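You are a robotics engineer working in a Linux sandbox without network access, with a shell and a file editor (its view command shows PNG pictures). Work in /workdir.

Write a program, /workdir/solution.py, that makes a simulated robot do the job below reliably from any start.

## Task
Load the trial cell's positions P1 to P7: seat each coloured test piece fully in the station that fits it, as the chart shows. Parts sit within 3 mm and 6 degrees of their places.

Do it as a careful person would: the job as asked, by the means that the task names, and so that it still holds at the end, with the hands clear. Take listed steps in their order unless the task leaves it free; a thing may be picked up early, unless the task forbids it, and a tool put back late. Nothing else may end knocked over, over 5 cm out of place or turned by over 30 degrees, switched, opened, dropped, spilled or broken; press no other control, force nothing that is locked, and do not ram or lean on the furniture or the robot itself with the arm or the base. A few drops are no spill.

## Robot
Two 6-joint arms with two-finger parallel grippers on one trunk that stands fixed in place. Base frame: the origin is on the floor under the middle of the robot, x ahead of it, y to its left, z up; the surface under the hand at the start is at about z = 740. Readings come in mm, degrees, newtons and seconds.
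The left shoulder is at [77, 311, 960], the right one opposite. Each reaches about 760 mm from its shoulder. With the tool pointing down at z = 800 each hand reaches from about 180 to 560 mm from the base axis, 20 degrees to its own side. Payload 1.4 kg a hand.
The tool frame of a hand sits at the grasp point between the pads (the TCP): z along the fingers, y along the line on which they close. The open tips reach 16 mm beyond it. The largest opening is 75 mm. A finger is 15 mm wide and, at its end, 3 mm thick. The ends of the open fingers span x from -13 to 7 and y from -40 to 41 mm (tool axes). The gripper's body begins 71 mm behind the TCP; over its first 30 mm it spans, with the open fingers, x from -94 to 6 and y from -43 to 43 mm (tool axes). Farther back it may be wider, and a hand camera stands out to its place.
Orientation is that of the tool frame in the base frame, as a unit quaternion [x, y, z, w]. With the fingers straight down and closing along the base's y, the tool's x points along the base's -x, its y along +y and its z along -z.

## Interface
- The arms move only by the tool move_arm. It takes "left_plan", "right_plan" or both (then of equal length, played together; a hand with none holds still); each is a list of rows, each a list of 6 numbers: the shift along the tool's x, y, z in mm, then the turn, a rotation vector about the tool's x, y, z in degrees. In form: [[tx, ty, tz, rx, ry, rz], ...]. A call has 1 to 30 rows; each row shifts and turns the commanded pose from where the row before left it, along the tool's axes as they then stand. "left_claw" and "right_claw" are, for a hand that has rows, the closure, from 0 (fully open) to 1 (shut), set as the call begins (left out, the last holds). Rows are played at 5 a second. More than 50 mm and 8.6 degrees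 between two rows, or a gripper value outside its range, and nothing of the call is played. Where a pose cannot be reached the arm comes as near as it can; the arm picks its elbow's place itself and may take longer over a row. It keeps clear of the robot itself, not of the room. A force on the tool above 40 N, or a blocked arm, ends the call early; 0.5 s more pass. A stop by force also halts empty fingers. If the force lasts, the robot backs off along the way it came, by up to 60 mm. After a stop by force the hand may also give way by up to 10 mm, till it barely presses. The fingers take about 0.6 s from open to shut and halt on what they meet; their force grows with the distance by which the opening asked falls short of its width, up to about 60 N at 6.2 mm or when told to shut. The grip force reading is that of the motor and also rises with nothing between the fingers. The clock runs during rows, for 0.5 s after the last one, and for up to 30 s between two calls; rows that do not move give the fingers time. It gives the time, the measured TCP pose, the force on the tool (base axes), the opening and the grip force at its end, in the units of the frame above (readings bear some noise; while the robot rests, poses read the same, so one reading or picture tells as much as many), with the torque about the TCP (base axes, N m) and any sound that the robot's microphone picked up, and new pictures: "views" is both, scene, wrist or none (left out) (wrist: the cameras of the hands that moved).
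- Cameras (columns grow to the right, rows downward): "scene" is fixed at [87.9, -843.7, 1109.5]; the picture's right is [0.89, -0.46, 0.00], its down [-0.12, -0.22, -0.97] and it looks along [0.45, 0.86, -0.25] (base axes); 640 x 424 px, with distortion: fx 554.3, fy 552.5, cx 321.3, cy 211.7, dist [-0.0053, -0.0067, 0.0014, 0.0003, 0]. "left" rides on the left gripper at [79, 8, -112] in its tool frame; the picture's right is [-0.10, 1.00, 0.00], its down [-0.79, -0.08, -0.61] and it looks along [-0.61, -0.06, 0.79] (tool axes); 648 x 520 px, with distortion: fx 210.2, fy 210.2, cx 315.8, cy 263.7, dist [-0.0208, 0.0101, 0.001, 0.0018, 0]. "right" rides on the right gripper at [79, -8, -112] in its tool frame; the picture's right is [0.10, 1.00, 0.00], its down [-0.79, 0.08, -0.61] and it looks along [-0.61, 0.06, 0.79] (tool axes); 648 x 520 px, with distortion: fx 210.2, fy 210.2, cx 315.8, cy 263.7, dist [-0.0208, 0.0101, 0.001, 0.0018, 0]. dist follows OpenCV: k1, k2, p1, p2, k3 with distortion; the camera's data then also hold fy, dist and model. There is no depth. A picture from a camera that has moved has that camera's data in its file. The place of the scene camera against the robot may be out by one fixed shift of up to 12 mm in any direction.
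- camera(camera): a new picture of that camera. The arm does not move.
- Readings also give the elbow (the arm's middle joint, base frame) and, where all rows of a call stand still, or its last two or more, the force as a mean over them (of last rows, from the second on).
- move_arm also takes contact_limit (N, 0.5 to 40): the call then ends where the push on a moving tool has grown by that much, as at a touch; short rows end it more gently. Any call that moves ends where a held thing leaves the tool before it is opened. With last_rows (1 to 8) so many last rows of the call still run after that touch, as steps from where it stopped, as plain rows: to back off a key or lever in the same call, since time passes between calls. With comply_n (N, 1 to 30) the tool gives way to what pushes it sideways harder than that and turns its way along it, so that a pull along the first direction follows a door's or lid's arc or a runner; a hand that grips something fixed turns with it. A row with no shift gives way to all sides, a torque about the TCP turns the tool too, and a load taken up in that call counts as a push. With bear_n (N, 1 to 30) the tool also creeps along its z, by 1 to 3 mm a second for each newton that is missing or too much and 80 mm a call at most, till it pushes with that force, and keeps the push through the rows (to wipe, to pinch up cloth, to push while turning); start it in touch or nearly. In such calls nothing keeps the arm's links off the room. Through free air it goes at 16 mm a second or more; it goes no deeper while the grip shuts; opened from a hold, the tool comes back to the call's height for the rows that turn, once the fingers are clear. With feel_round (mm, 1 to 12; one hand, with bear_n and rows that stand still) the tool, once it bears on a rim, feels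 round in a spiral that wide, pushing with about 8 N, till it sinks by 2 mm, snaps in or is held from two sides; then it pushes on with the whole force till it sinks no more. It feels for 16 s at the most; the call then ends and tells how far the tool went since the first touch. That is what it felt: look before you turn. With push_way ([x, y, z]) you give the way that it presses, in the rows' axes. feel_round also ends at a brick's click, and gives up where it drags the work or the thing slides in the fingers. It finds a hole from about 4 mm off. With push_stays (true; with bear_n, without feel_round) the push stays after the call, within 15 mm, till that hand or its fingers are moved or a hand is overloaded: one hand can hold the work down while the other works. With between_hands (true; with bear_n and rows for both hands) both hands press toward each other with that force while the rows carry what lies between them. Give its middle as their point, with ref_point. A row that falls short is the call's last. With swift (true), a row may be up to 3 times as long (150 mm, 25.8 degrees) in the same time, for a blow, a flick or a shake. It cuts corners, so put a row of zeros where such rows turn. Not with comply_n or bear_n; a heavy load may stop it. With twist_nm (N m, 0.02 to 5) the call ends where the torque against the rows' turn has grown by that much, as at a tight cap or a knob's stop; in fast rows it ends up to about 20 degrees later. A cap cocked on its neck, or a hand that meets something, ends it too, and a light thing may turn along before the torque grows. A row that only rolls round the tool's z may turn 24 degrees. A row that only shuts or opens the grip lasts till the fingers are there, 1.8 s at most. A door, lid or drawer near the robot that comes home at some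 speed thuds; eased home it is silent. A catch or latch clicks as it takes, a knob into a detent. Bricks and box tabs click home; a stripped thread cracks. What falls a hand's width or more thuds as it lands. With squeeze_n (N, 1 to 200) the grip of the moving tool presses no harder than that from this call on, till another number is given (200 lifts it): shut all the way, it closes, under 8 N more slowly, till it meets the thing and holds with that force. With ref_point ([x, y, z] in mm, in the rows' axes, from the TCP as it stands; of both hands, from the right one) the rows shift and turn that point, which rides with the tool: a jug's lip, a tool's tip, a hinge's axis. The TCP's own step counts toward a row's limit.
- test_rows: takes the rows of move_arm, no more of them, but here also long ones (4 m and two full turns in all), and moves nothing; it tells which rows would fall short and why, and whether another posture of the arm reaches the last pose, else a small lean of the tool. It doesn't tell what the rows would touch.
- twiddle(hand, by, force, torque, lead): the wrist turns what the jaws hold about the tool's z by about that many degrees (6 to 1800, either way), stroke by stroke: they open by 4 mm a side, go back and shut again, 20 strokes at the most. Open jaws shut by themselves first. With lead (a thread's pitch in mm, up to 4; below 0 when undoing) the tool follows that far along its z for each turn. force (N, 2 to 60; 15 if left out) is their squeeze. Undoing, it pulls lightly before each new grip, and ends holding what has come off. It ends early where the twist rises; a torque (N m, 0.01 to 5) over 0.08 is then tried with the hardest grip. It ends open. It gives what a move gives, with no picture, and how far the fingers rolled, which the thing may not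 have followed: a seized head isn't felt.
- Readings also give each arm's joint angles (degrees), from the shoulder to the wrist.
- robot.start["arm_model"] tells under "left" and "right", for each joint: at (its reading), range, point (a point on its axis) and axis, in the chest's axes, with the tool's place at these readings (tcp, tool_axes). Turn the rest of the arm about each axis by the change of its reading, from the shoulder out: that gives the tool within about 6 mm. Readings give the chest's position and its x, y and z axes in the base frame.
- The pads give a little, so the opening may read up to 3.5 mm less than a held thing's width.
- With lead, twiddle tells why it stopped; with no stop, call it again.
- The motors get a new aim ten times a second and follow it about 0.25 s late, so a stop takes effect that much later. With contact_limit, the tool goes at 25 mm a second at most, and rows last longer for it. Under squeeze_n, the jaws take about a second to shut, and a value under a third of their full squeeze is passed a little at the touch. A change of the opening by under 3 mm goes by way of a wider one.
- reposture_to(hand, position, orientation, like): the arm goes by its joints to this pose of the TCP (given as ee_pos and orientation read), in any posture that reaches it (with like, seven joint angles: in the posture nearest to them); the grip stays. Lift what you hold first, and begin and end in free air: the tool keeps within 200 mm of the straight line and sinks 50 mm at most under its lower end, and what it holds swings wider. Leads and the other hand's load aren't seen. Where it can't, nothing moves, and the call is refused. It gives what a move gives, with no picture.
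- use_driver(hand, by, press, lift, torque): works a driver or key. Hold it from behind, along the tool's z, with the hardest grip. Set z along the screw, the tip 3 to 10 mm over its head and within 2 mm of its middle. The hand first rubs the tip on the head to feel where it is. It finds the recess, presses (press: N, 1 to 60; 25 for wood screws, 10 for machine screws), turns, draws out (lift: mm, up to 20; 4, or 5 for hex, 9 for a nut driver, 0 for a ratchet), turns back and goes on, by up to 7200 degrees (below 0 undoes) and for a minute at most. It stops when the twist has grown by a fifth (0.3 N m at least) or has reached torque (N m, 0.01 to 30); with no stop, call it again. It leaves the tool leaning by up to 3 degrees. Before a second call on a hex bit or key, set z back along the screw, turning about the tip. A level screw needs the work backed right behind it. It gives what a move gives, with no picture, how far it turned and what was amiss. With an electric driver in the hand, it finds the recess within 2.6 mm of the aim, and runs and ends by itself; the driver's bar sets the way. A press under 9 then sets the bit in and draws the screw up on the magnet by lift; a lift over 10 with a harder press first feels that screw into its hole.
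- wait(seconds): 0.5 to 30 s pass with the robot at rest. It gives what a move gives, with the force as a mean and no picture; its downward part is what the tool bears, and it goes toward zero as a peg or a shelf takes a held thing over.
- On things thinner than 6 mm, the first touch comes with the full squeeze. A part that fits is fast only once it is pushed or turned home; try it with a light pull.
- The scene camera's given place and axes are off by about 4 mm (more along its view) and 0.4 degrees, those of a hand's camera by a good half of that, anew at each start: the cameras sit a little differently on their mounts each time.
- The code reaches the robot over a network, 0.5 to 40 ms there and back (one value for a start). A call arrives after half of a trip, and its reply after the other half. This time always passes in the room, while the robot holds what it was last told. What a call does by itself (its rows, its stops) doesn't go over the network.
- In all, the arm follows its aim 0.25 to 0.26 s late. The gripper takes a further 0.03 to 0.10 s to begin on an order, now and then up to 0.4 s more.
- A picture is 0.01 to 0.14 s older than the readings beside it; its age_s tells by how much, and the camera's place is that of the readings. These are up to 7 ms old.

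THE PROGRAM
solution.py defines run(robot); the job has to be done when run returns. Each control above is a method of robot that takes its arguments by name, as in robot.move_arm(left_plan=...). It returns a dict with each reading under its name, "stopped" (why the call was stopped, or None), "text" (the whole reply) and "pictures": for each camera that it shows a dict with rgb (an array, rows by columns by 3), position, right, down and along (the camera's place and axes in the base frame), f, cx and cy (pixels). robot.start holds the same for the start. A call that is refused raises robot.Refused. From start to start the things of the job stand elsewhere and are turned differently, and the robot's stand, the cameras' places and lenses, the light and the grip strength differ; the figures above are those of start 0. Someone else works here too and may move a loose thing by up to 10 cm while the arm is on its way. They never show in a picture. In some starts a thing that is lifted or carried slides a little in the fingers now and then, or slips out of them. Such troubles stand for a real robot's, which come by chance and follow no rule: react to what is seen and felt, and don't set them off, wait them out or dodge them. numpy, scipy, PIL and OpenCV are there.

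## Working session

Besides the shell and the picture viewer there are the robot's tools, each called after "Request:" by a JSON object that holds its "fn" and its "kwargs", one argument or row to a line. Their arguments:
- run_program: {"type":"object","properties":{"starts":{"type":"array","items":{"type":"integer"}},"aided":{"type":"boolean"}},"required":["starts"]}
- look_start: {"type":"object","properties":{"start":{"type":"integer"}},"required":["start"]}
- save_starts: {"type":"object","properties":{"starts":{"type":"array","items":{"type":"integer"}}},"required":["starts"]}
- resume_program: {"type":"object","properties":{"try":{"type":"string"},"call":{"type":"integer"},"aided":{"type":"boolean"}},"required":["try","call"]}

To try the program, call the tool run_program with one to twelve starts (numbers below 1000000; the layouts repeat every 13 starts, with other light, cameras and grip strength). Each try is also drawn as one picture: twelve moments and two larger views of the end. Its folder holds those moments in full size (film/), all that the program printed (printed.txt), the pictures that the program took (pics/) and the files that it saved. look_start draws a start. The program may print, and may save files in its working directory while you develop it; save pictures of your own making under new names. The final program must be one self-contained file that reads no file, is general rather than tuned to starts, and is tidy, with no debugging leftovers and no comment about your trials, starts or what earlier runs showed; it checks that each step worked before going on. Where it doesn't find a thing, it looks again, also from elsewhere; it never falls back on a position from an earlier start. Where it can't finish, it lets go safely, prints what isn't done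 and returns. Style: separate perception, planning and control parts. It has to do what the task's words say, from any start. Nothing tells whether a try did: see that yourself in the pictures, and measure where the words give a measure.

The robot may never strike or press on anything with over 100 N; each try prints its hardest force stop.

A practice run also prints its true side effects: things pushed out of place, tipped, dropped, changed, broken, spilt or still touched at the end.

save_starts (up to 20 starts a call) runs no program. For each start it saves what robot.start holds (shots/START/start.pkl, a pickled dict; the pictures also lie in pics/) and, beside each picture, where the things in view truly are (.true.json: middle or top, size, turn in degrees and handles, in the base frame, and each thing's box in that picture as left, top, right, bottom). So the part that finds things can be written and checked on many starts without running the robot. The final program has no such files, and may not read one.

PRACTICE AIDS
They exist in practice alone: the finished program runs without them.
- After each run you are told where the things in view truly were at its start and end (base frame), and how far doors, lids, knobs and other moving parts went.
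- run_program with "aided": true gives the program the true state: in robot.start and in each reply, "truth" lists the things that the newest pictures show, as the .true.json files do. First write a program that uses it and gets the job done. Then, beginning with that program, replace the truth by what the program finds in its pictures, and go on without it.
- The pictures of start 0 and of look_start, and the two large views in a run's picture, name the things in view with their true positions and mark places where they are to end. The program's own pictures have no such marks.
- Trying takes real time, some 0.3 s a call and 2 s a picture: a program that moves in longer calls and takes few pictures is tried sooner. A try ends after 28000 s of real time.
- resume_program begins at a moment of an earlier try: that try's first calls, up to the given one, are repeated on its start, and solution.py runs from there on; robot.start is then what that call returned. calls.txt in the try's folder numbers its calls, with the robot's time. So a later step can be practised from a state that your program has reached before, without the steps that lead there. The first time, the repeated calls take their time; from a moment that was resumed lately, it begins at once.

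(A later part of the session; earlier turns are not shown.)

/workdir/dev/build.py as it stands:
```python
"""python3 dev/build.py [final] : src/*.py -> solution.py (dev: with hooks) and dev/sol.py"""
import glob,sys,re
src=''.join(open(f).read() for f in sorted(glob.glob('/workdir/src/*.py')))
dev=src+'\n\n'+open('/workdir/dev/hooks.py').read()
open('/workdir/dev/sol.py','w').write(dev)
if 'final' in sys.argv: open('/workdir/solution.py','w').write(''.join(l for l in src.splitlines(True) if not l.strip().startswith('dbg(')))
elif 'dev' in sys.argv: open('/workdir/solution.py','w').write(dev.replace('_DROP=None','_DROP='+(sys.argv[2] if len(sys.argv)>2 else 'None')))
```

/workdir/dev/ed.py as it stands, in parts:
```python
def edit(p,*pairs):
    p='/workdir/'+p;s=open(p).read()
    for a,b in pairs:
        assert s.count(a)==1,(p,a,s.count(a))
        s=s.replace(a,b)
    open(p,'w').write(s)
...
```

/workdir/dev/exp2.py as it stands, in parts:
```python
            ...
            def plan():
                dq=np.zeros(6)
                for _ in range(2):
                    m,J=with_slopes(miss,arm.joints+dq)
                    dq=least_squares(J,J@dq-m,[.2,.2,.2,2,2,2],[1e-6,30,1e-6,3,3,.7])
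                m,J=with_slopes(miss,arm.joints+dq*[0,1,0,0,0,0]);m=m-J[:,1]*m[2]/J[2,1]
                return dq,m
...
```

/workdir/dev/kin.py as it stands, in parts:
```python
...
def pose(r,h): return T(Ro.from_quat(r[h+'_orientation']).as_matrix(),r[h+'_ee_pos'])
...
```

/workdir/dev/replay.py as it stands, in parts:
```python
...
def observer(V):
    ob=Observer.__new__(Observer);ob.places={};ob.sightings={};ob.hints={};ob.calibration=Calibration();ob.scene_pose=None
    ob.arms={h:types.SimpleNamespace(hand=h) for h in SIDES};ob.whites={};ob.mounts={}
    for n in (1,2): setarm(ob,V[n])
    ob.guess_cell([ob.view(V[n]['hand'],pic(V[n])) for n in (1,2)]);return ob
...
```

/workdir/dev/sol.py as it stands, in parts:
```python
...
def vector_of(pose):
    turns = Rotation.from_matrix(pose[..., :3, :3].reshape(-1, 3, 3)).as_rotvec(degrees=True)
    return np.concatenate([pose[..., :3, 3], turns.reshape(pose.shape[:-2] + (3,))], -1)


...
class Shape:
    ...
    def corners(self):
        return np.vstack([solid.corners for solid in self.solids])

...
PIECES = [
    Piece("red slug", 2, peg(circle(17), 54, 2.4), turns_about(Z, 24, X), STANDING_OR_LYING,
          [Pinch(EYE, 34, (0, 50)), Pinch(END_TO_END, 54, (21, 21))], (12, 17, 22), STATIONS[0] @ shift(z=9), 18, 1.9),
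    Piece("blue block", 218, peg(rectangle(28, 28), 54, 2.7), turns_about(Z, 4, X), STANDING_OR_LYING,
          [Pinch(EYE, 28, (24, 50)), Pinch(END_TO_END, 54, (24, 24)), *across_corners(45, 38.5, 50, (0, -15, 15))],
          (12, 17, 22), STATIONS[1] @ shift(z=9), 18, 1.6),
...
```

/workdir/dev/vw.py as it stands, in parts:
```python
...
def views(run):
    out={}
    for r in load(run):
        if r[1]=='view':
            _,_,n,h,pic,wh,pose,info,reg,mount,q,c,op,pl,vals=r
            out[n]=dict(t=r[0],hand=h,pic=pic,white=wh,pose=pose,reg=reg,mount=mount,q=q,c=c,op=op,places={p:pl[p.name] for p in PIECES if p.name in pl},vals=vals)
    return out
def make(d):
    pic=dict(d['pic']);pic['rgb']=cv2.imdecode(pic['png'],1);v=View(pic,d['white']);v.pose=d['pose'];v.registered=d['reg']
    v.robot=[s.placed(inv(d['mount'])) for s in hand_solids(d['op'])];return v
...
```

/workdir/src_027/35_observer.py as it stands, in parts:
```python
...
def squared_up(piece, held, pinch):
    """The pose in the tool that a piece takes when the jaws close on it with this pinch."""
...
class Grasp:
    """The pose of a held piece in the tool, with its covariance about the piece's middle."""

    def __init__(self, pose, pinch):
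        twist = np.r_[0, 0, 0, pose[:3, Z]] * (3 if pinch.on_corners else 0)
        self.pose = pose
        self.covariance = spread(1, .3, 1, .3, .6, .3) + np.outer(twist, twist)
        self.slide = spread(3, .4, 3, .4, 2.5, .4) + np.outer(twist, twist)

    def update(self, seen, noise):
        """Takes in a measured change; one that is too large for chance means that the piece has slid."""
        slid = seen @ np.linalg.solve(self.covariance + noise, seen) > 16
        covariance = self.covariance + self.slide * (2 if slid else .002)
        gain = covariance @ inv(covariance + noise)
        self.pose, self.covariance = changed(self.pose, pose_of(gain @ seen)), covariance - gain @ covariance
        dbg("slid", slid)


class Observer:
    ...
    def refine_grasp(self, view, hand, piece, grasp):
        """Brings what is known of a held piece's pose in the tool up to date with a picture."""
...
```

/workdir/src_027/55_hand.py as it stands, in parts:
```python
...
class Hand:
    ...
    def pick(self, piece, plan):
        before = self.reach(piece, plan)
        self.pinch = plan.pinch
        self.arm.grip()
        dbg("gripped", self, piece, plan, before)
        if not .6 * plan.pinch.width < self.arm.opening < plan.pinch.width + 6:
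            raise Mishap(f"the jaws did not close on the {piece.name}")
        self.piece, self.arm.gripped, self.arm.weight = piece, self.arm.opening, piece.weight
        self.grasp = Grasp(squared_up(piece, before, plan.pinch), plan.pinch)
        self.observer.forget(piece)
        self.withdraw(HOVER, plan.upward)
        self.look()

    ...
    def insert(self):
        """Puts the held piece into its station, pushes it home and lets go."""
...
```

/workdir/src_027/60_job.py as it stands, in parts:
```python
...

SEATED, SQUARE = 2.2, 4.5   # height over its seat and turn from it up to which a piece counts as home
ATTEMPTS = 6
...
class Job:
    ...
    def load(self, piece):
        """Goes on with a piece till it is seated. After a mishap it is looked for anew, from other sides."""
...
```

```bash
cd /workdir && sed -n 1,330p src/30_vision.py
```

```text
# ====================================================================================== perception

GAMMA = 2.2


def white_of(picture):
    """The colour that grey has in this camera."""
    rgb = picture["rgb"].reshape(-1, 3).astype(np.float32)
    grey = rgb[(rgb.min(1) > 50) & (rgb.max(1) < 245) & (np.ptp(rgb, axis=1) < .25 * rgb.max(1))]
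    return np.median(grey / grey.mean(1, keepdims=True), 0) if len(grey) else np.ones(3, np.float32)


class View:
    """A picture with its lens, its pose in the cell and the things that hide parts of it."""

    def __init__(self, picture, white):
        self.light = cv2.GaussianBlur((picture["rgb"].astype(np.float32) / white) ** GAMMA, (0, 0), .5)
        self.image = self.light ** (1 / GAMMA)
        self.size = np.array(self.image.shape[1::-1])
        self.focal = np.array([picture["f"], picture.get("fy", picture["f"])])
        self.centre = np.array([picture["cx"], picture["cy"]])
        self.lens = np.array(picture.get("dist", [0] * 5), float)
        left, _, right = np.linalg.svd(np.array([picture[key] for key in ("right", "down", "along")]).T)
        self.given = shift(*picture["position"])
        self.given[:3, :3] = left @ right
        self.pose = self.given
        self.robot = []         # the robot's own solids, in the camera's frame
        self.registered = False

    def pixels(self, local):
        flat = local[..., :2] / np.maximum(local[..., 2:], 1.)
        x, y = flat[..., 0], flat[..., 1]
        k1, k2, p1, p2, k3 = self.lens
        r2 = np.minimum(x * x + y * y, 6)
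        gain = 1 + r2 * (k1 + r2 * (k2 + r2 * k3))
        bent = np.stack([x * gain + 2 * p1 * x * y + p2 * (r2 + 2 * x * x),
                         y * gain + 2 * p2 * x * y + p1 * (r2 + 2 * y * y)], -1)
        return np.clip(bent * self.focal + self.centre, -2e4, 2e4)

    def shows(self, local):
        uv = self.pixels(local)
        inside = (uv > 4).all(-1) & (uv < self.size - 5).all(-1)
        return inside & (norm(local[..., :2], axis=-1) < 2.2 * local[..., 2])

    def project(self, points):
        return self.pixels(carry(inv(self.pose), points))

    def grain(self, pose):
        """Millimetres per pixel at a thing with this pose."""
        return norm(pose[:3, 3] - self.pose[:3, 3]) / self.focal[0]

    def on_level(self, uv, z):
        """Where a pixel's ray meets a level plane of the cell; None if it does not."""
        matrix = np.c_[np.diag(np.r_[self.focal, 0])[:, :2], np.r_[self.centre, 1]]
        flat = cv2.undistortPoints(np.array(uv, float).reshape(1, 1, 2), matrix, self.lens).ravel()
        way = self.pose[:3, :3] @ np.r_[flat, 1]
        length = (z - self.pose[Z, 3]) / way[Z]
        return self.pose[:3, 3] + length * way if length > 0 else None

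    def sample(self, image, uv):
        """An image's values at pixels that are given in rows."""
        if not uv.size:
            return np.zeros(uv.shape[:-1] + image.shape[2:])
        rows = uv.reshape(-1, *uv.shape[-2:]).astype(np.float32)
        values = cv2.remap(np.asarray(image, np.float32), rows, None, cv2.INTER_LINEAR, borderMode=cv2.BORDER_REPLICATE)
        return values.reshape(uv.shape[:-1] + image.shape[2:])

    def at(self, image, pose, points):
        """An image's values at points of a frame that has this pose in the camera; 0 out of view."""
        local = carry(pose, points)
        return self.sample(image, self.pixels(local)) * self.shows(local)

    def cover(self, solids, pose=None, grow=0):
        """Mask of solids that are given in the cell, or in a frame with this pose in the camera."""
        mask = np.zeros(self.size[::-1], np.uint8)
        pose = inv(self.pose) if pose is None else pose
        for solid in solids:
            local = carry(pose, solid.corners)
            if (local[:, Z] > 5).any():
                behind = local[:, Z] <= 5
                local = np.vstack([local[~behind], *(towards_lens(local[~behind], b) for b in local[behind])])
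                fill_hull(mask, self.pixels(local))
        return cv2.dilate(mask, np.ones((2 * grow + 1,) * 2, np.uint8)) > 0

    @cached_property
    def robot_mask(self):
        return self.cover(self.robot, EYE, grow=1)

    @cached_property
    def hsv(self):
        return cv2.cvtColor(self.image / 255, cv2.COLOR_RGB2HSV)

    def hue_match(self, hue, tolerance):
        off = np.abs((self.hsv[..., 0] - hue + 180) % 360 - 180)
        return ramp(off, 1.25 * tolerance, .75 * tolerance) * ramp(self.hsv[..., 2], .04, .1)

    @cached_property
    def blueness(self):
        """How much each pixel has the colour of the plate."""
        return self.hue_match(PLATE_HUE, 30) * ramp(self.hsv[..., 1], .14, .26)

    def tint(self, piece):
        """How much each pixel has the piece's colour, from 0 to 1; None for the white piece."""
        if piece.hue is None:
            return None
        saturation = self.hsv[..., 1]
        gaps = [abs(piece.hue - other.hue) for other in PIECES if other is not piece and other.hue is not None]
        tint = self.hue_match(piece.hue, min(30, min(gaps) / 2)) * ramp(saturation, .2, .38)
        if abs(piece.hue - PLATE_HUE) < 30:
            tint = np.where(self.cover([PLATE], grow=2), tint * ramp(saturation, .48, .62), tint)
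        return tint

    @cached_property
    def whiteness(self):
        """How much each pixel outshines the table, leaving out the labels and the metal that may glint."""
        light, plain = self.hsv[..., 2], (self.hsv[..., 1] < .18) & ~self.robot_mask
        on_table = plain & self.cover([TABLE])
        round_about = cv2.medianBlur((255 * light.clip(0, 1)).astype(np.uint8), 121) / 255
        table = np.maximum(round_about, np.median(light[on_table]) if on_table.any() else 1)
        return (ramp(light / table, 1.1, 1.25) * plain * ~self.cover(BRIGHT_PARTS, grow=2)).astype(np.float32)

    def marks_of(self, piece):
        """How surely each pixel shows the piece, and how surely it does not."""
        tint = self.tint(piece)
        if tint is None:
            return self.whiteness, ramp(self.hsv[..., 1], .18, .3)
        rail = self.cover(RAIL_FRAME if abs(piece.hue - RAIL_HUE) < 30 else [], grow=2)
        return tint * ~rail, 1 - self.hue_match(piece.hue, 30) * ramp(self.hsv[..., 1], .15, .3)

    def level_map(self, image, xs, ys, z):
        """The image as it would lie on a level plane of the cell, and which of that is in view."""
        x, y = np.meshgrid(xs, ys, indexing="ij")
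        local = carry(inv(self.pose), np.stack([x, y, np.full_like(x, z)], -1))
        return self.sample(image, self.pixels(local)), self.shows(local)


def towards_lens(points, behind):
    """Where the lines from the points to one behind the camera come close to the lens."""
    part = (points[:, Z:] - 5) / (points[:, Z:] - behind[Z])
    return points + part * (behind - points)


def fill_hull(mask, uv, value=1):
    hull = cv2.convexHull(np.round(uv * 8).astype(np.int32))
    cv2.fillConvexPoly(mask, hull, value, shift=3)


# ---- fitting a shape to the edges in a picture

EDGE_NOISE = .7


@dataclass
class Fit:
    change: np.ndarray       # the correction that was found, as a pose
    information: np.ndarray  # how firmly the picture fixes it
    quality: float           # the share of the expected edge points that lie on an edge
    count: int


def find_edges(view, uv, normals, kinds, reach, tint=None, outer=None):
    """The offset along each normal to the likeliest edge, and that edge's strength."""
    steps = np.arange(-reach - 1.5, reach + 1.51, .5)
    across = uv[:, None] + steps[:, None] * normals[:, None]
    tangents = (normals[:, ::-1] * [1, -1])[:, None]
    linear = sum(view.sample(view.light, across + k * tangents) for k in (-1, 0, 1)) / 3
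    profile = linear ** (1 / GAMMA)
    slope = profile[:, 3:-1] - profile[:, 1:-3]
    strength = np.sqrt(np.square(slope).mean(2))
    strength[kinds == BRIGHT_INSIDE] = slope[kinds == BRIGHT_INSIDE].mean(2).clip(0)
    light = np.pad(profile[kinds == BRIGHT_LINE].mean(2), ((0, 0), (2, 2)), mode="edge")
    strength[kinds == BRIGHT_LINE] = (light[:, 4:-4] - np.maximum(light[:, :-8], light[:, 8:])).clip(0)
    offsets, middle = steps[3:-3], strength[:, 1:-1]
    peaks = (middle >= strength[:, :-2]) & (middle > strength[:, 2:]) & (middle > 3.5)
    score = peaks * np.sqrt(middle) * np.exp(-.5 * (offsets / (.6 * reach)) ** 2)
    if tint is not None:
        colour = view.sample(tint, across)
        fall = (colour[:, :-6] - colour[:, 6:]).clip(0)
        score *= np.where(outer[:, None], .25 + fall, 1)
    rows, best = np.arange(len(uv)), score.argmax(1)
    found, peak = score[rows, best] > 0, middle[rows, best]
    # A lens blurs light, not grey values: the edge's true middle is where the light changes fastest.
    steepness = np.where((kinds == BRIGHT_LINE)[:, None], strength, norm(linear[:, 3:-1] - linear[:, 1:-3], axis=2))
    best = np.clip(best - 1 + steepness[rows[:, None], best[:, None] + [0, 1, 2]].argmax(1), 0, len(offsets) - 1)
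    before, top, after = (steepness[rows, best + k] for k in range(3))
    between = np.clip(.25 * (before - after) / np.minimum(before - 2 * top + after, -1e-6), -.25, .25)
    return np.where(found, offsets[best] + between, 0), np.where(found, peak, 0)


def fit_edges(view, shape, pivot, placing, covariance, reaches, blockers=(), tint=None, start=None):
    """Finds the change for which the shape, at pivot @ change @ placing in the camera, fits the picture.

    The covariance tells how large a change is likely; blockers are solids in the camera's frame."""
    prior = inv(covariance)
    change = np.zeros(6) if start is None else np.array(start, float)
    for turn, reach in enumerate(reaches):
        in_pivot = pose_of(change) @ placing
        in_camera = pivot @ in_pivot
        if turn in (0, len(reaches) - 2):
            points, along, kinds, outer = shape.edges_seen_from(inv(in_camera)[:3, 3])
            local = carry(in_camera, points)
            seen = np.flatnonzero(view.shows(local))
            for solid in (*view.robot, *blockers):
                seen = seen[~solid.hides(np.zeros(3), local[seen])]
            points, along, kinds, outer = points[seen], along[seen], kinds[seen], outer[seen]
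        if len(points) < 12:
            return Fit(EYE, np.zeros((6, 6)), 0., 0)
        local = carry(in_camera, points)
        uv = view.pixels(local)
        normals = unit(view.pixels(carry(in_camera, points + .5 * along)) - uv)[:, ::-1] * [1, -1]
        offsets, strength = find_edges(view, uv, normals, kinds, reach, tint, outer)
        pull = normals * view.focal / local[:, Z:]
        pull = np.c_[pull, -dot(pull, local[:, :2]) / local[:, Z]] @ pivot[:3, :3]
        slopes = np.c_[pull, np.radians(np.cross(carry(in_pivot, points) - change[:3], pull))]
        trust = ramp(strength, 0, 25) * np.where(kinds >= BRIGHT_INSIDE, 3, 1) / EDGE_NOISE ** 2
        step = np.zeros(6)
        for width in (.5, .5, .3, .2, .2, .2):
            weighted = slopes.T * trust / (1 + ((offsets - slopes @ step) / (width * reach)) ** 2)
            information = weighted @ slopes
            step = np.linalg.solve(information + prior, weighted @ offsets - prior @ change)
        change += step
    on_edge = (strength > 0) & (np.abs(offsets - slopes @ step) < .8)
    quality = np.average(on_edge, weights=np.where(kinds >= BRIGHT_INSIDE, 3, 1))
    return Fit(pose_of(change), information, quality, len(points))


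# ---- finding the cell

CELL_QUALITY = .6


def find_plate(views):
    """Roughly where the blue plate lies, as a pose in the frame in which the views' poses are given."""
    step, half = 5., 300.
    axis = np.arange(-1000, 1001, step)
    evidence = np.zeros((len(axis), len(axis)), np.float32)
    for view in views:
        flat, shown = view.level_map((view.blueness - .25) * ~view.robot_mask, axis, axis, 0.)
        evidence += flat * shown
    x, y = np.meshgrid(*[np.arange(-half, half + 1, step)] * 2, indexing="ij")
    guesses = []
    for yaw in range(-90, 91, 3):
        cos, sin = spin(Z, yaw)[:2, X]
        u, v = x * cos + y * sin, y * cos - x * sin
        beyond = np.maximum(np.maximum(PLATE_X[0] - u, u - PLATE_X[1]), np.abs(v) - PLATE_Y[1])
        template = np.select([beyond < 0, beyond < 30], [1, -1.5]).astype(np.float32)
        score = cv2.matchTemplate(evidence, template, cv2.TM_CCORR)
        i, j = np.unravel_index(score.argmax(), score.shape)
        guesses.append((score[i, j], shift(axis[i] + half, axis[j] + half) @ spin(Z, yaw)))
    return max(guesses, key=lambda guess: guess[0])[1]


def colour_misfit(view):
    """A measure of how ill poses of the cell in the camera suit the blue of the plate and the yellow of the rail."""
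    floor = grid(np.arange(PLATE_X[0] - 27, PLATE_X[1], 18), np.arange(-252, 253, 18), [1.])
    for solid in (*CELL.solids, *(around(card.corners, 3) for card in LABEL_CARDS)):
        floor = floor[~solid.hides(view.pose[:3, 3], floor)]
    labels = np.array([card.middle for card in LABEL_CARDS[::2]])
    blue = cv2.blur((view.blueness - .5) * ~view.robot_mask, (3, 3))
    yellow = cv2.blur(view.hue_match(RAIL_HUE, 15) * ramp(view.hsv[..., 1], .3, .5), (5, 5))
    beside = off_plate(floor) > 0
    terms = (blue, floor[beside], 1), (blue, floor[~beside], -1), (blue, labels, 5), (yellow, RAIL_POINTS, -2)
    return lambda cells: sum(weight * view.at(image, cells, points).sum(-1) for image, points, weight in terms)


def search_cell(view):
    """The camera's pose in the cell when its present estimate may be far off, or None."""
    doubt, fits = np.array([40, 40, 30, 4, 4, 5]), []
    for cell in random_search(colour_misfit(view), inv(view.pose), 1000, 14, doubt,
                              np.geomspace(.4, .06, 14)[:, None] * doubt):
        fit = fit_edges(view, CELL, cell, EYE, spread(30, 30, 20, 4, 4, 4), (12, 9, 6, 4, 3, 2, 2))
        fits.append((fit.quality * (fit.count > 200), inv(cell @ fit.change)))
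        if fits[-1][0] > CELL_QUALITY + .15:
            break
    quality, pose = max(fits, key=lambda found: found[0])
    return pose if quality > CELL_QUALITY else None


def fit_cell(view, covariance, blockers):
    """The fit that corrects a view's pose by the cell's edges, or None. The search widens till one holds."""
    def fit_from(start, looseness, reaches):
        fit = fit_edges(view, CELL, EYE, inv(view.pose), looseness * covariance, reaches, blockers, start=start)
        wanted = CELL_QUALITY + (looseness > 1) * .06 * (1 + ramp(fit.count, 1200, 400))
        dbg("fit", fit)
        return fit, fit.quality > wanted and fit.count > (200 if looseness > 1 else 80)

    if np.diag(covariance)[:3].max() < 4 ** 2:
        for looseness, reaches in ((1, (5, 3, 2, 2)), (25, (14, 10, 7, 5, 3, 2, 2))):
            fit, holds = fit_from(None, looseness, reaches)
            if holds or fit.count < 200:
                return fit if holds else None
    found = search_cell(view)
    fit, holds = fit_from(None if found is None else vector_of(inv(found) @ view.pose), 25, (7, 5, 3, 2, 2))
    return fit if holds else None


def find_mount(view, tool, opening):
    """The camera's true pose on its hand, from the outline of the fingers."""
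    nominal = inv(tool) @ view.given
    fit = fit_edges(view, finger_shape(opening), EYE, inv(nominal), spread(3, 3, 3, .25, .25, .25),
                    (14, 10, 6, 4, 3, 2, 2))
    dbg("mount", fit)
    return nominal @ inv(fit.change)


class Calibration:
    """Where the cell stands and how the arms differ from their readings, learnt from pictures."""

    ARM_USUAL = np.r_[np.zeros(6), .55, .25, .45, .39, 0, 0, 0, .2, .2]   # offsets, sag, wind-up
    ARM_SPREAD = np.r_[np.full(6, 2.5), np.full(3, .5), np.full(6, .15)]
    LEFT_OVER = spread(.7, .7, .7, .17, .17, .17)

    def __init__(self):
        self.prior = inv(spread(30, 30, 10, .25, .35, 4, *self.ARM_SPREAD, *self.ARM_SPREAD))
        self.restart(EYE)

    def restart(self, cell):
        self.usual = np.r_[cell[:3, 3], vector_of(spin(Y, .6) @ cell)[3:], self.ARM_USUAL, self.ARM_USUAL]
        self.values, self.covariance = self.usual.copy(), inv(self.prior)
        self.sightings = {hand: [] for hand in SIDES}

    @property
    def cell(self):
        return pose_of(self.values[:6])

    def joint_error(self, hand, joints, lag=0., values=None):
        """True joint angles less their readings; lag is the reading less the command."""
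        values = self.values if values is None else values
```

```bash
cd /workdir && sed -n 330,622p src/30_vision.py
```

```text
        values = self.values if values is None else values
        arm = values[..., 6:21] if hand == "left" else values[..., 21:]
        sag = np.insert(arm[..., 6:9] * gravity_levers(hand, joints), [0, 3, 3], 0, axis=-1)
        return arm[..., :6] + sag + arm[..., 9:] * lag

    def tool(self, hand, joints, lag=0., values=None):
        """The tool's true pose in the cell at these readings."""
        cell = pose_of((self.values if values is None else values)[..., :6])
        return inv(cell) @ tool_at(hand, joints + self.joint_error(hand, joints, lag, values))

    def readings_for(self, hand, tool):
        true = joints_for(hand, self.cell @ tool)
        return true - self.joint_error(hand, true)

    def linearised(self, hand, joints, lag, mount, measured):
        """The cameras' modelled poses against the measured ones, and the slopes of that."""
        trials = self.values + np.vstack([np.zeros(len(self.values)), .01 * np.eye(len(self.values))])
        misses = vector_of(inv(measured) @ self.tool(hand, joints, lag, trials[:, None]) @ mount)
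        return misses[0], np.moveaxis(misses[1:] - misses[0], 0, -1) / .01

    def camera(self, hand, joints, lag, mount):
        """The expected pose of a hand's camera, and its covariance."""
        pose = self.tool(hand, joints, lag) @ mount
        slopes = self.linearised(hand, joints[None], lag[None], mount, pose)[1][0]
        return pose, slopes @ self.covariance @ slopes.T + 2 * self.LEFT_OVER

    def add(self, hand, joints, lag, mount, measured, information):
        weight = information @ inv(np.eye(6) + self.LEFT_OVER @ information)
        self.sightings[hand].append((joints, lag, mount, measured, weight))
        for _ in range(2):
            normal, pull = self.prior.copy(), self.prior @ (self.usual - self.values)
            for name, sightings in self.sightings.items():
                if sightings:
                    *seen, weights = (np.array(column) for column in zip(*sightings))
                    misses, slopes = self.linearised(name, *seen)
                    oddness = np.einsum("ni,nij,nj->n", misses, weights, misses)
                    weights = weights / (1 + oddness / 60 * (len(sightings) > 4))[:, None, None]
                    weighted = np.einsum("nik,nij->nkj", slopes, weights)
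                    normal += np.einsum("nkj,njl->kl", weighted, slopes)
                    pull -= np.einsum("nkj,nj->k", weighted, misses)
            self.covariance = inv(normal)
            self.values = self.values + self.covariance @ pull


def gravity_levers(hand, joints):
    """How far the hand's weight hangs out from joints 2, 3 and 4, against a middling posture."""
    elbow, bend, _, tool = arm_frames(hand, joints)
    points = np.stack([carry(tool, np.array([[-20., 0., -120.]]))[..., 0, :], elbow[..., :3, 3], bend[..., :3, 3]])
    heading = np.radians(-SIDES[hand] * joints[..., 0])
    outward = np.stack([np.cos(heading), np.sin(heading)], -1)
    weight, at_elbow, at_bend = dot((points - shoulder_of(hand))[..., :2], outward)
    return np.stack([(weight - SHOULDER_OUT) / 400, (weight - at_elbow) / 250, (weight - at_bend) / 100], -1)


# ---- finding the pieces

PIECE_QUALITY, HELD_QUALITY = .5, .72
WHOLE_TABLE = np.array([TABLE_X, TABLE_Y]).T


@dataclass
class Sighting:
    pose: np.ndarray
    score: float
    grain: float        # mm per pixel
    flat: bool = True   # whether the piece was taken to rest on a level floor

    @property
    def worth(self):
        return self.score - .08 * self.grain


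def floor_under(x, y):
    """The level on which a loose piece would rest here."""
    return np.where((PLATE_X[0] < x) & (x < PLATE_X[1]) & (np.abs(y) < PLATE_Y[1]), 0., TABLE_LEVEL)


def off_plate(points):
    """How far points lie beside the plate; 0 over it."""
    return PLATE.distance(points * [1, 1, 0])


def on_table(x, y):
    """Whether a loose piece may be here: on the table and not in the chart."""
    return (TABLE_X[0] < x) & (x < TABLE_X[1]) & (np.abs(y) < TABLE_Y[1]) & ((x < 230) | (np.abs(y) > 380))


def resting(piece, turn, x, y):
    """The pose of a piece that lies at this place under this turn."""
    return shift(x, y, floor_under(x, y) - carry(turn, piece.shape.corners)[:, Z].min()) @ turn


def stencil(view, piece, pose):
    """A mask of the piece's outline, and its corner in the picture."""
    outlines = [view.project(carry(pose, solid.corners)) for solid in piece.shape.solids]
    corner = np.floor(np.vstack(outlines).min(0))
    mask = np.zeros(np.clip(np.vstack(outlines).max(0) - corner + 2, 2, 400).astype(int)[::-1], np.float32)
    for outline in outlines:
        fill_hull(mask, outline - corner)
    return mask, corner


def colour_patches(view, piece, tint, area):
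    """Places within the area where the picture has about a piece's worth of its colour."""
    patches = cv2.morphologyEx((tint > .5).astype(np.uint8), cv2.MORPH_OPEN, np.ones((2, 2)))
    _, _, sizes, middles = cv2.connectedComponentsWithStats(cv2.morphologyEx(patches, cv2.MORPH_CLOSE, np.ones((3, 3))))
    places = []
    for size, uv in zip(sizes[1:, cv2.CC_STAT_AREA], middles[1:]):
        place = view.on_level(uv, TABLE_LEVEL + 22) if size > 15 else None
        if place is not None and on_table(*place[:2]) and (area[0] < place[:2]).all() and (place[:2] < area[1]).all():
            share = size / stencil(view, piece, resting(piece, EYE, *place[:2]))[0].sum().clip(1)
            if .15 < share < 3.5:
                places.append((abs(np.log(share)), place))
    return [place for _, place in sorted(places, key=lambda entry: entry[0])[:3]]


def coloured_guesses(view, piece, hidden, area):
    """Resting poses of a coloured piece, each with how well its outline covers the colour."""
    tint = view.marks_of(piece)[0]
    turns = [spin(Z, yaw) @ rest for k, rest in enumerate(piece.rests)
             for yaw in (np.arange(0, 180, 15.) if k else piece.yaws)]
    for middle in colour_patches(view, piece, tint, area):
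        span = int(90 * view.focal[0] / max(carry(inv(view.pose), middle[None])[0, Z], 60)) + 6
        origin = np.round(view.project(middle[None])[0]) - span
        window = np.stack(np.meshgrid(*[np.arange(2 * span)] * 2), -1) + origin
        inside = (window >= 0).all(-1) & (window < view.size).all(-1)
        colour, bare = (view.sample(image, window) * inside for image in (tint, (1 - tint) * ~hidden))
        guesses = []
        for turn in turns:
            pose = resting(piece, turn, *middle[:2])
            mask, corner = stencil(view, piece, pose)
            if max(mask.shape) >= 2 * span:
                continue
            hits, misses = (cv2.matchTemplate(image, mask, cv2.TM_CCORR) for image in (colour, bare))
            row, column = np.unravel_index((hits - .7 * misses).argmax(), hits.shape)
            near = colour[max(row - 6, 0):row + mask.shape[0] + 6, max(column - 6, 0):column + mask.shape[1] + 6]
            place = view.on_level(view.project(pose[None, :3, 3])[0] + origin + [column, row] - corner, pose[Z, 3])
            if place is not None:
                overlap = hits[row, column] / max(near.sum() + misses[row, column], .6 * mask.sum())
                guesses.append((overlap, resting(piece, turn, *place[:2])))
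        yield from sorted(guesses, key=lambda guess: -guess[0])[:5]


def white_guesses(view, piece, hidden, area):
    """Resting poses of the link: its top is brighter than all round it, with two dark holes if upright."""
    step, border = 2., 20
    xs, ys = (np.arange(low - border * step, high + border * step, step) for low, high in area.T)
    x, y = np.meshgrid(xs[border:-border], ys[border:-border], indexing="ij")
    brightness = np.where(hidden | view.cover(LABEL_CARDS, grow=1), np.nan, view.image.min(2) + 10)
    guesses = [], []
    for floor in (TABLE_LEVEL, 0.):
        light, shown = view.level_map(brightness, xs, ys, floor + 23)
        light = np.log(np.where(shown, light, np.nan))
        possible = on_table(x, y) & (floor_under(x, y) == floor)
        for yaw in np.arange(0, 180, 10.) if possible.any() else ():
            def at(*points):
                offsets = border + np.round(np.array(points) @ spin(Z, yaw)[:2, :2].T / step).astype(int)
                return np.array([light[i:i + x.shape[0], j:j + x.shape[1]] for i, j in offsets])

            def darker(points, contrast):
                return np.nan_to_num(np.clip((face - at(*points)) / contrast, -1, 1), nan=.3)

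            face = at((0, 0), (7, 5), (7, -5), (-7, 5), (-7, -5)).min(0)
            ring = darker([(u, v) for u in (-22, 0, 22) for v in (-17, 17)] + [(-38, 0), (38, 0)], .1).mean(0)
            upright = .55 * ring + .45 * darker([(-19, 0), (19, 0)], .3).min(0)
            lying = .9 * ring - darker([(-26, 0), (-17, 0), (17, 0), (26, 0)], .15).max(0).clip(0)
            for rest, score, found in zip(piece.rests, (upright, lying), guesses):
                score = cv2.blur(np.where(possible & np.isfinite(face), score, 0).astype(np.float32), (2, 2))
                best = np.unravel_index(score.argmax(), score.shape)
                found.append((score[best], resting(piece, spin(Z, yaw) @ rest, x[best], y[best])))
    return [guess for found in guesses for guess in sorted(found, key=lambda guess: -guess[0])[:5]]


def blockers_near(view, pose, others):
    """The solids of the cell and of other pieces that may hide a thing at this pose, in the camera's frame."""
    return [solid.placed(inv(view.pose)) for solid in (*CELL.solids, *others)
            if norm(solid.middle - pose[:3, 3]) < solid.radius + 200]


def refine_piece(view, piece, pose, covariance, reaches, others, tint, start=None):
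    """Fits a piece that is near this pose in the cell; the covariance is in the cell's axes."""
    middle = shift(*pose[:3, 3])
    fit = fit_edges(view, piece.shape, inv(view.pose) @ middle, inv(middle) @ pose, covariance, reaches,
                    blockers_near(view, pose, others), tint, start)
    return changed(pose, fit.change), fit


def colour_share(view, piece, pose, others, tint):
    """How much of what should show of a piece at this pose has its colour."""
    local = carry(inv(view.pose) @ pose, .75 * piece.shape.samples[0])
    local = local[view.shows(local)]
    for solid in (*view.robot, *blockers_near(view, pose, others)):
        local = local[~solid.hides(np.zeros(3), local)]
    return view.sample(tint, view.pixels(local)).mean() if len(local) > 10 else 0.


def find_piece(view, piece, others=(), near=None, radius=130.):
    """The best sighting of a loose piece in this view, or None. Others are solids that may hide it."""
    area = WHOLE_TABLE if near is None else np.array([near[:2] - radius, near[:2] + radius])
    tint = view.tint(piece)
    hidden = view.robot_mask | view.cover([*CELL.solids, *RAIL_FRAME, *others], grow=1)
    sightings = []
    for likeness, guess in (white_guesses if tint is None else coloured_guesses)(view, piece, hidden, area):
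        if likeness > .5:
            pose, fit = refine_piece(view, piece, guess, spread(8, 8, 1, .3, .3, 12), (5, 4, 3, 2, 2), others, tint)
            grain = view.grain(pose)
            doubt = .06 * grain * (pose[Z, Z] < .9)
            if fit.quality > PIECE_QUALITY:
                sightings.append(Sighting(pose, (likeness + fit.quality) / 2 - doubt, grain))
    return max(sightings, key=lambda sighting: sighting.score, default=None)


# ---- finding a piece that may lean on something, from several views

class Silhouette:
    """What one view shows of a piece round a point: how far its colour reaches, and where it is not."""

    DIRECTIONS = circle(1, 16)

    def __init__(self, view, piece, middle, others):
        self.view, self.piece, self.grain = view, piece, view.grain(shift(*middle))
        sure, bare = view.marks_of(piece)
        eye, solids = view.pose[:3, 3], [*CELL.solids, *others]
        in_front = [solid for solid in solids if solid.distance(eye) < norm(middle - eye)]
        self.bare = (bare * ~(view.robot_mask | view.cover(in_front, grow=1))).astype(np.float32)
        coloured = cv2.morphologyEx((sure > .5).astype(np.uint8), cv2.MORPH_OPEN, np.ones((3, 3)))
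        patches = cv2.connectedComponents(coloured)[1]
        near = np.setdiff1d(patches[view.cover([around([middle], 18)])], 0)
        pixels = np.argwhere(np.isin(patches, near))[:, ::-1]
        self.reach = (pixels @ self.DIRECTIONS.T).max(0) if len(pixels) else None

    def misfit(self, poses):
        """By about how many millimetres the piece at these poses differs from what is seen."""
        shape = self.piece.shape
        inner = self.view.project(carry(poses, .85 * shape.samples[0][::4]))
        spill = self.view.sample(self.bare, inner).mean(-1)
        if self.reach is None:
            return 12 * spill
        reach = (self.view.project(carry(poses, shape.corners)) @ self.DIRECTIONS.T).max(-2)
        beyond = (reach - self.reach) * self.grain
        return 12 * spill + np.minimum(np.maximum(-beyond, .15 * beyond), 15).mean(-1)


def meeting_point(views, piece, place):
    """The point near a place on which the views agree that it has the piece's colour."""
    across = np.arange(-90, 91, 6.)
    points = grid(place[X] + across, place[Y] + across, np.arange(-4, 110, 6.))
    evidence = -.002 * points[..., Z]
    for view in views:
        size = int(24 / view.grain(shift(*place))) + 1
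        evidence += np.sqrt(view.at(cv2.blur(view.marks_of(piece)[0], (size, size)), inv(view.pose), points).clip(0))
    return points[evidence.argmax()]


def tumbled_guesses(piece, middle, misfit):
    """Distinct poses of any turn near a point that have a low misfit, the best first."""
    turns = pose_of(np.c_[np.zeros((3000, 3)), Rotation.random(3000, 0).as_rotvec(degrees=True)])
    steps = np.geomspace(6, .6, 16)[:, None] * [1, 1, 1, 3, 3, 3]
    guesses = []
    for pose in random_search(misfit, moved(turns, middle), len(turns), 60, [5, 5, 5, 0, 0, 0], steps):
        if all(norm(vector_of(inv(guess) @ piece.like(pose, guess)) / [1, 1, 1, 3, 3, 3]) > 5 for guess in guesses):
            guesses.append(pose)
    return guesses


def refine_jointly(views, piece, pose, others):
    """Fits a piece to the edges in several views at once; its pose and the quality of the fit."""
    tints = [view.tint(piece) for view in views]
    for size, reach in ((3, 6), (2, 4), (1, 3), (.3, 2)):
        freedom = spread(*size * np.array([1, 1, 1, 3, 3, 3]))
        fits = [refine_piece(view, piece, pose, freedom, (reach, reach), others, tint)[1]
                for view, tint in zip(views, tints)]
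        pull = sum((fit.information + inv(freedom)) @ vector_of(fit.change) for fit in fits)
        pose = changed(pose, pose_of(np.linalg.solve(sum(fit.information for fit in fits) + inv(freedom), pull)))
    return pose, sum(fit.quality * fit.count for fit in fits) / (sum(fit.count for fit in fits) + 20)


def locate_piece(views, piece, place, others):
    """A sighting of a piece that lies near a place in any way at all, or None."""
    middle = meeting_point(views, piece, place)
    silhouettes = [Silhouette(view, piece, middle, others) for view in views]
    if sum(silhouette.reach is not None for silhouette in silhouettes) < 2:
        return None

    def misfit(poses):
        return np.mean([silhouette.misfit(poses) for silhouette in silhouettes], 0)

    flat = filter(None, (find_piece(view, piece, others, middle, 50.) for view in views))
    guesses = [sighting.pose for sighting in flat] + tumbled_guesses(piece, middle, misfit)[:25]
    fits = [refine_jointly(views, piece, guess, others) for guess in guesses]
    score, pose = max(((quality - .05 * misfit(pose[None])[0], pose) for pose, quality in fits), key=lambda fit: fit[0])
    dbg("located", views, piece, pose, score, [(q, misfit(p[None])[0]) for p, q in fits])
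    return Sighting(pose, score, views[0].grain(pose), flat=False) if score > .36 else None
```

```bash
cd /workdir && python3 - <<'E'
import sys; sys.path.insert(0,'dev')
from ed import *
edit('src/60_job.py',("SEATED, SQUARE = 2.2, 4.5 ","SEATED, SQUARE = 2.2, 3.3 "))
edit('src/35_observer.py',('''    """The pose of a held piece in the tool, with its covariance about the piece's middle."""

    def __init__(self, pose, pinch):
        twist = np.r_[0, 0, 0, pose[:3, Z]] * (3 if pinch.on_corners else 0)
''','''    """The pose of a held piece in the tool, with its covariance about the piece's middle.

    Jaws that stand wider than the pinch is have caught the piece askew, by its corners."""

    def __init__(self, pose, pinch, opening):
        twist = np.r_[0, 0, 0, pose[:3, Z]] * (3 if pinch.on_corners or opening > pinch.width + .3 else 0)
'''))
edit('src/55_hand.py',("Grasp(squared_up(piece, before, plan.pinch), plan.pinch)","Grasp(squared_up(piece, before, plan.pinch), plan.pinch, self.arm.opening)"))
E
python3 dev/build.py none; cat > dev/a43.py <<'E'
import sys; sys.path.insert(0,'/workdir/dev')
from replay import *
run='027_start61';V=views(run);ob=observer(V)
g=[r for r in load(run) if r[1]=='gripped' and r[2]=='purple key'][0]
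piece=PIECES[5];pinch=piece.pinches[1]
for op in (43.5,44.8):
    grasp=Grasp(squared_up(piece,g[3],pinch),pinch,op);first=grasp.pose
    last={}
    sol.dbg=lambda k,*a: last.update({k:a})
    print(op,vector_of(g[3]@inv(first)))
    for n in range(71,84):
        d=V[n];v=make(d);ob.mounts[d['hand']]=d['mount'];ob.places={p:P for p,P in d['places'].items()}
        ob.refine_grasp(v,d['hand'],piece,grasp);print(n,round(last['held'][-1].quality,2),vector_of(inv(first)@grasp.pose))
E
OPENBLAS_NUM_THREADS=1 python3 dev/a43.py
```

```text
43.5 [-0.   0.7  0.   2.2 -0.   1.7]
71 0.72 [ 0.  -0.5  0.  -0.   0.  -0. ]
72 0.73 [ 0.  -0.5  0.   0.   0.  -0. ]
73 0.68 [ 0.1 -1.3  0.1 -0.  -0.  -0. ]
74 0.68 [ 0.2 -1.7  0.2 -0.  -0.1 -0.1]
75 0.72 [ 0.3 -2.   0.2 -0.  -0.1 -0.1]
76 0.74 [ 0.4 -2.3  0.2 -0.  -0.2 -0.1]
77 0.73 [ 0.4 -2.6  0.2 -0.  -0.1 -0.1]
78 0.84 [ 0.5 -2.8  0.3 -0.1 -0.1 -0.1]
79 0.67 [ 0.5 -2.9  0.3 -0.1 -0.1 -0.1]
80 0.74 [ 0.5 -3.1  0.2 -0.1 -0.2 -0.1]
81 0.73 [ 0.5 -3.1  0.2 -0.  -0.2 -0.1]
82 0.74 [ 0.5 -3.3  0.3 -0.1 -0.2 -0.1]
83 0.75 [ 0.6 -3.4  0.2 -0.1 -0.2 -0.1]
44.8 [-0.   0.7  0.   2.2 -0.   1.7]
71 0.83 [ 0.1 -0.6  0.1 -0.  -0.  -5. ]
72 0.89 [ 0.1 -0.7  0.1 -0.  -0.1 -6.6]
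73 0.87 [ 0.  -0.9  0.1 -0.  -0.1 -6.6]
74 0.88 [-0.  -0.9  0.2 -0.  -0.1 -6.7]
75 0.87 [-0.  -1.   0.2 -0.  -0.1 -6.8]
76 0.85 [-0.  -1.   0.2 -0.  -0.1 -6.8]
77 0.76 [-0.  -1.   0.2 -0.  -0.  -6.8]
78 0.9 [-0.1 -1.1  0.3 -0.  -0.  -6.8]
79 0.92 [-0.1 -1.1  0.3 -0.  -0.  -6.9]
80 0.89 [-0.1 -1.1  0.2 -0.  -0.  -6.9]
81 0.88 [-0.1 -1.1  0.2  0.  -0.  -6.9]
82 0.73 [-0.1 -1.1  0.2  0.  -0.  -7. ]
83 0.89 [-0.1 -1.1  0.2  0.  -0.  -6.9]
```

```bash
cd /workdir && python3 dev/build.py dev && python3 dev/lint.py
```

```text
2544 lines
```

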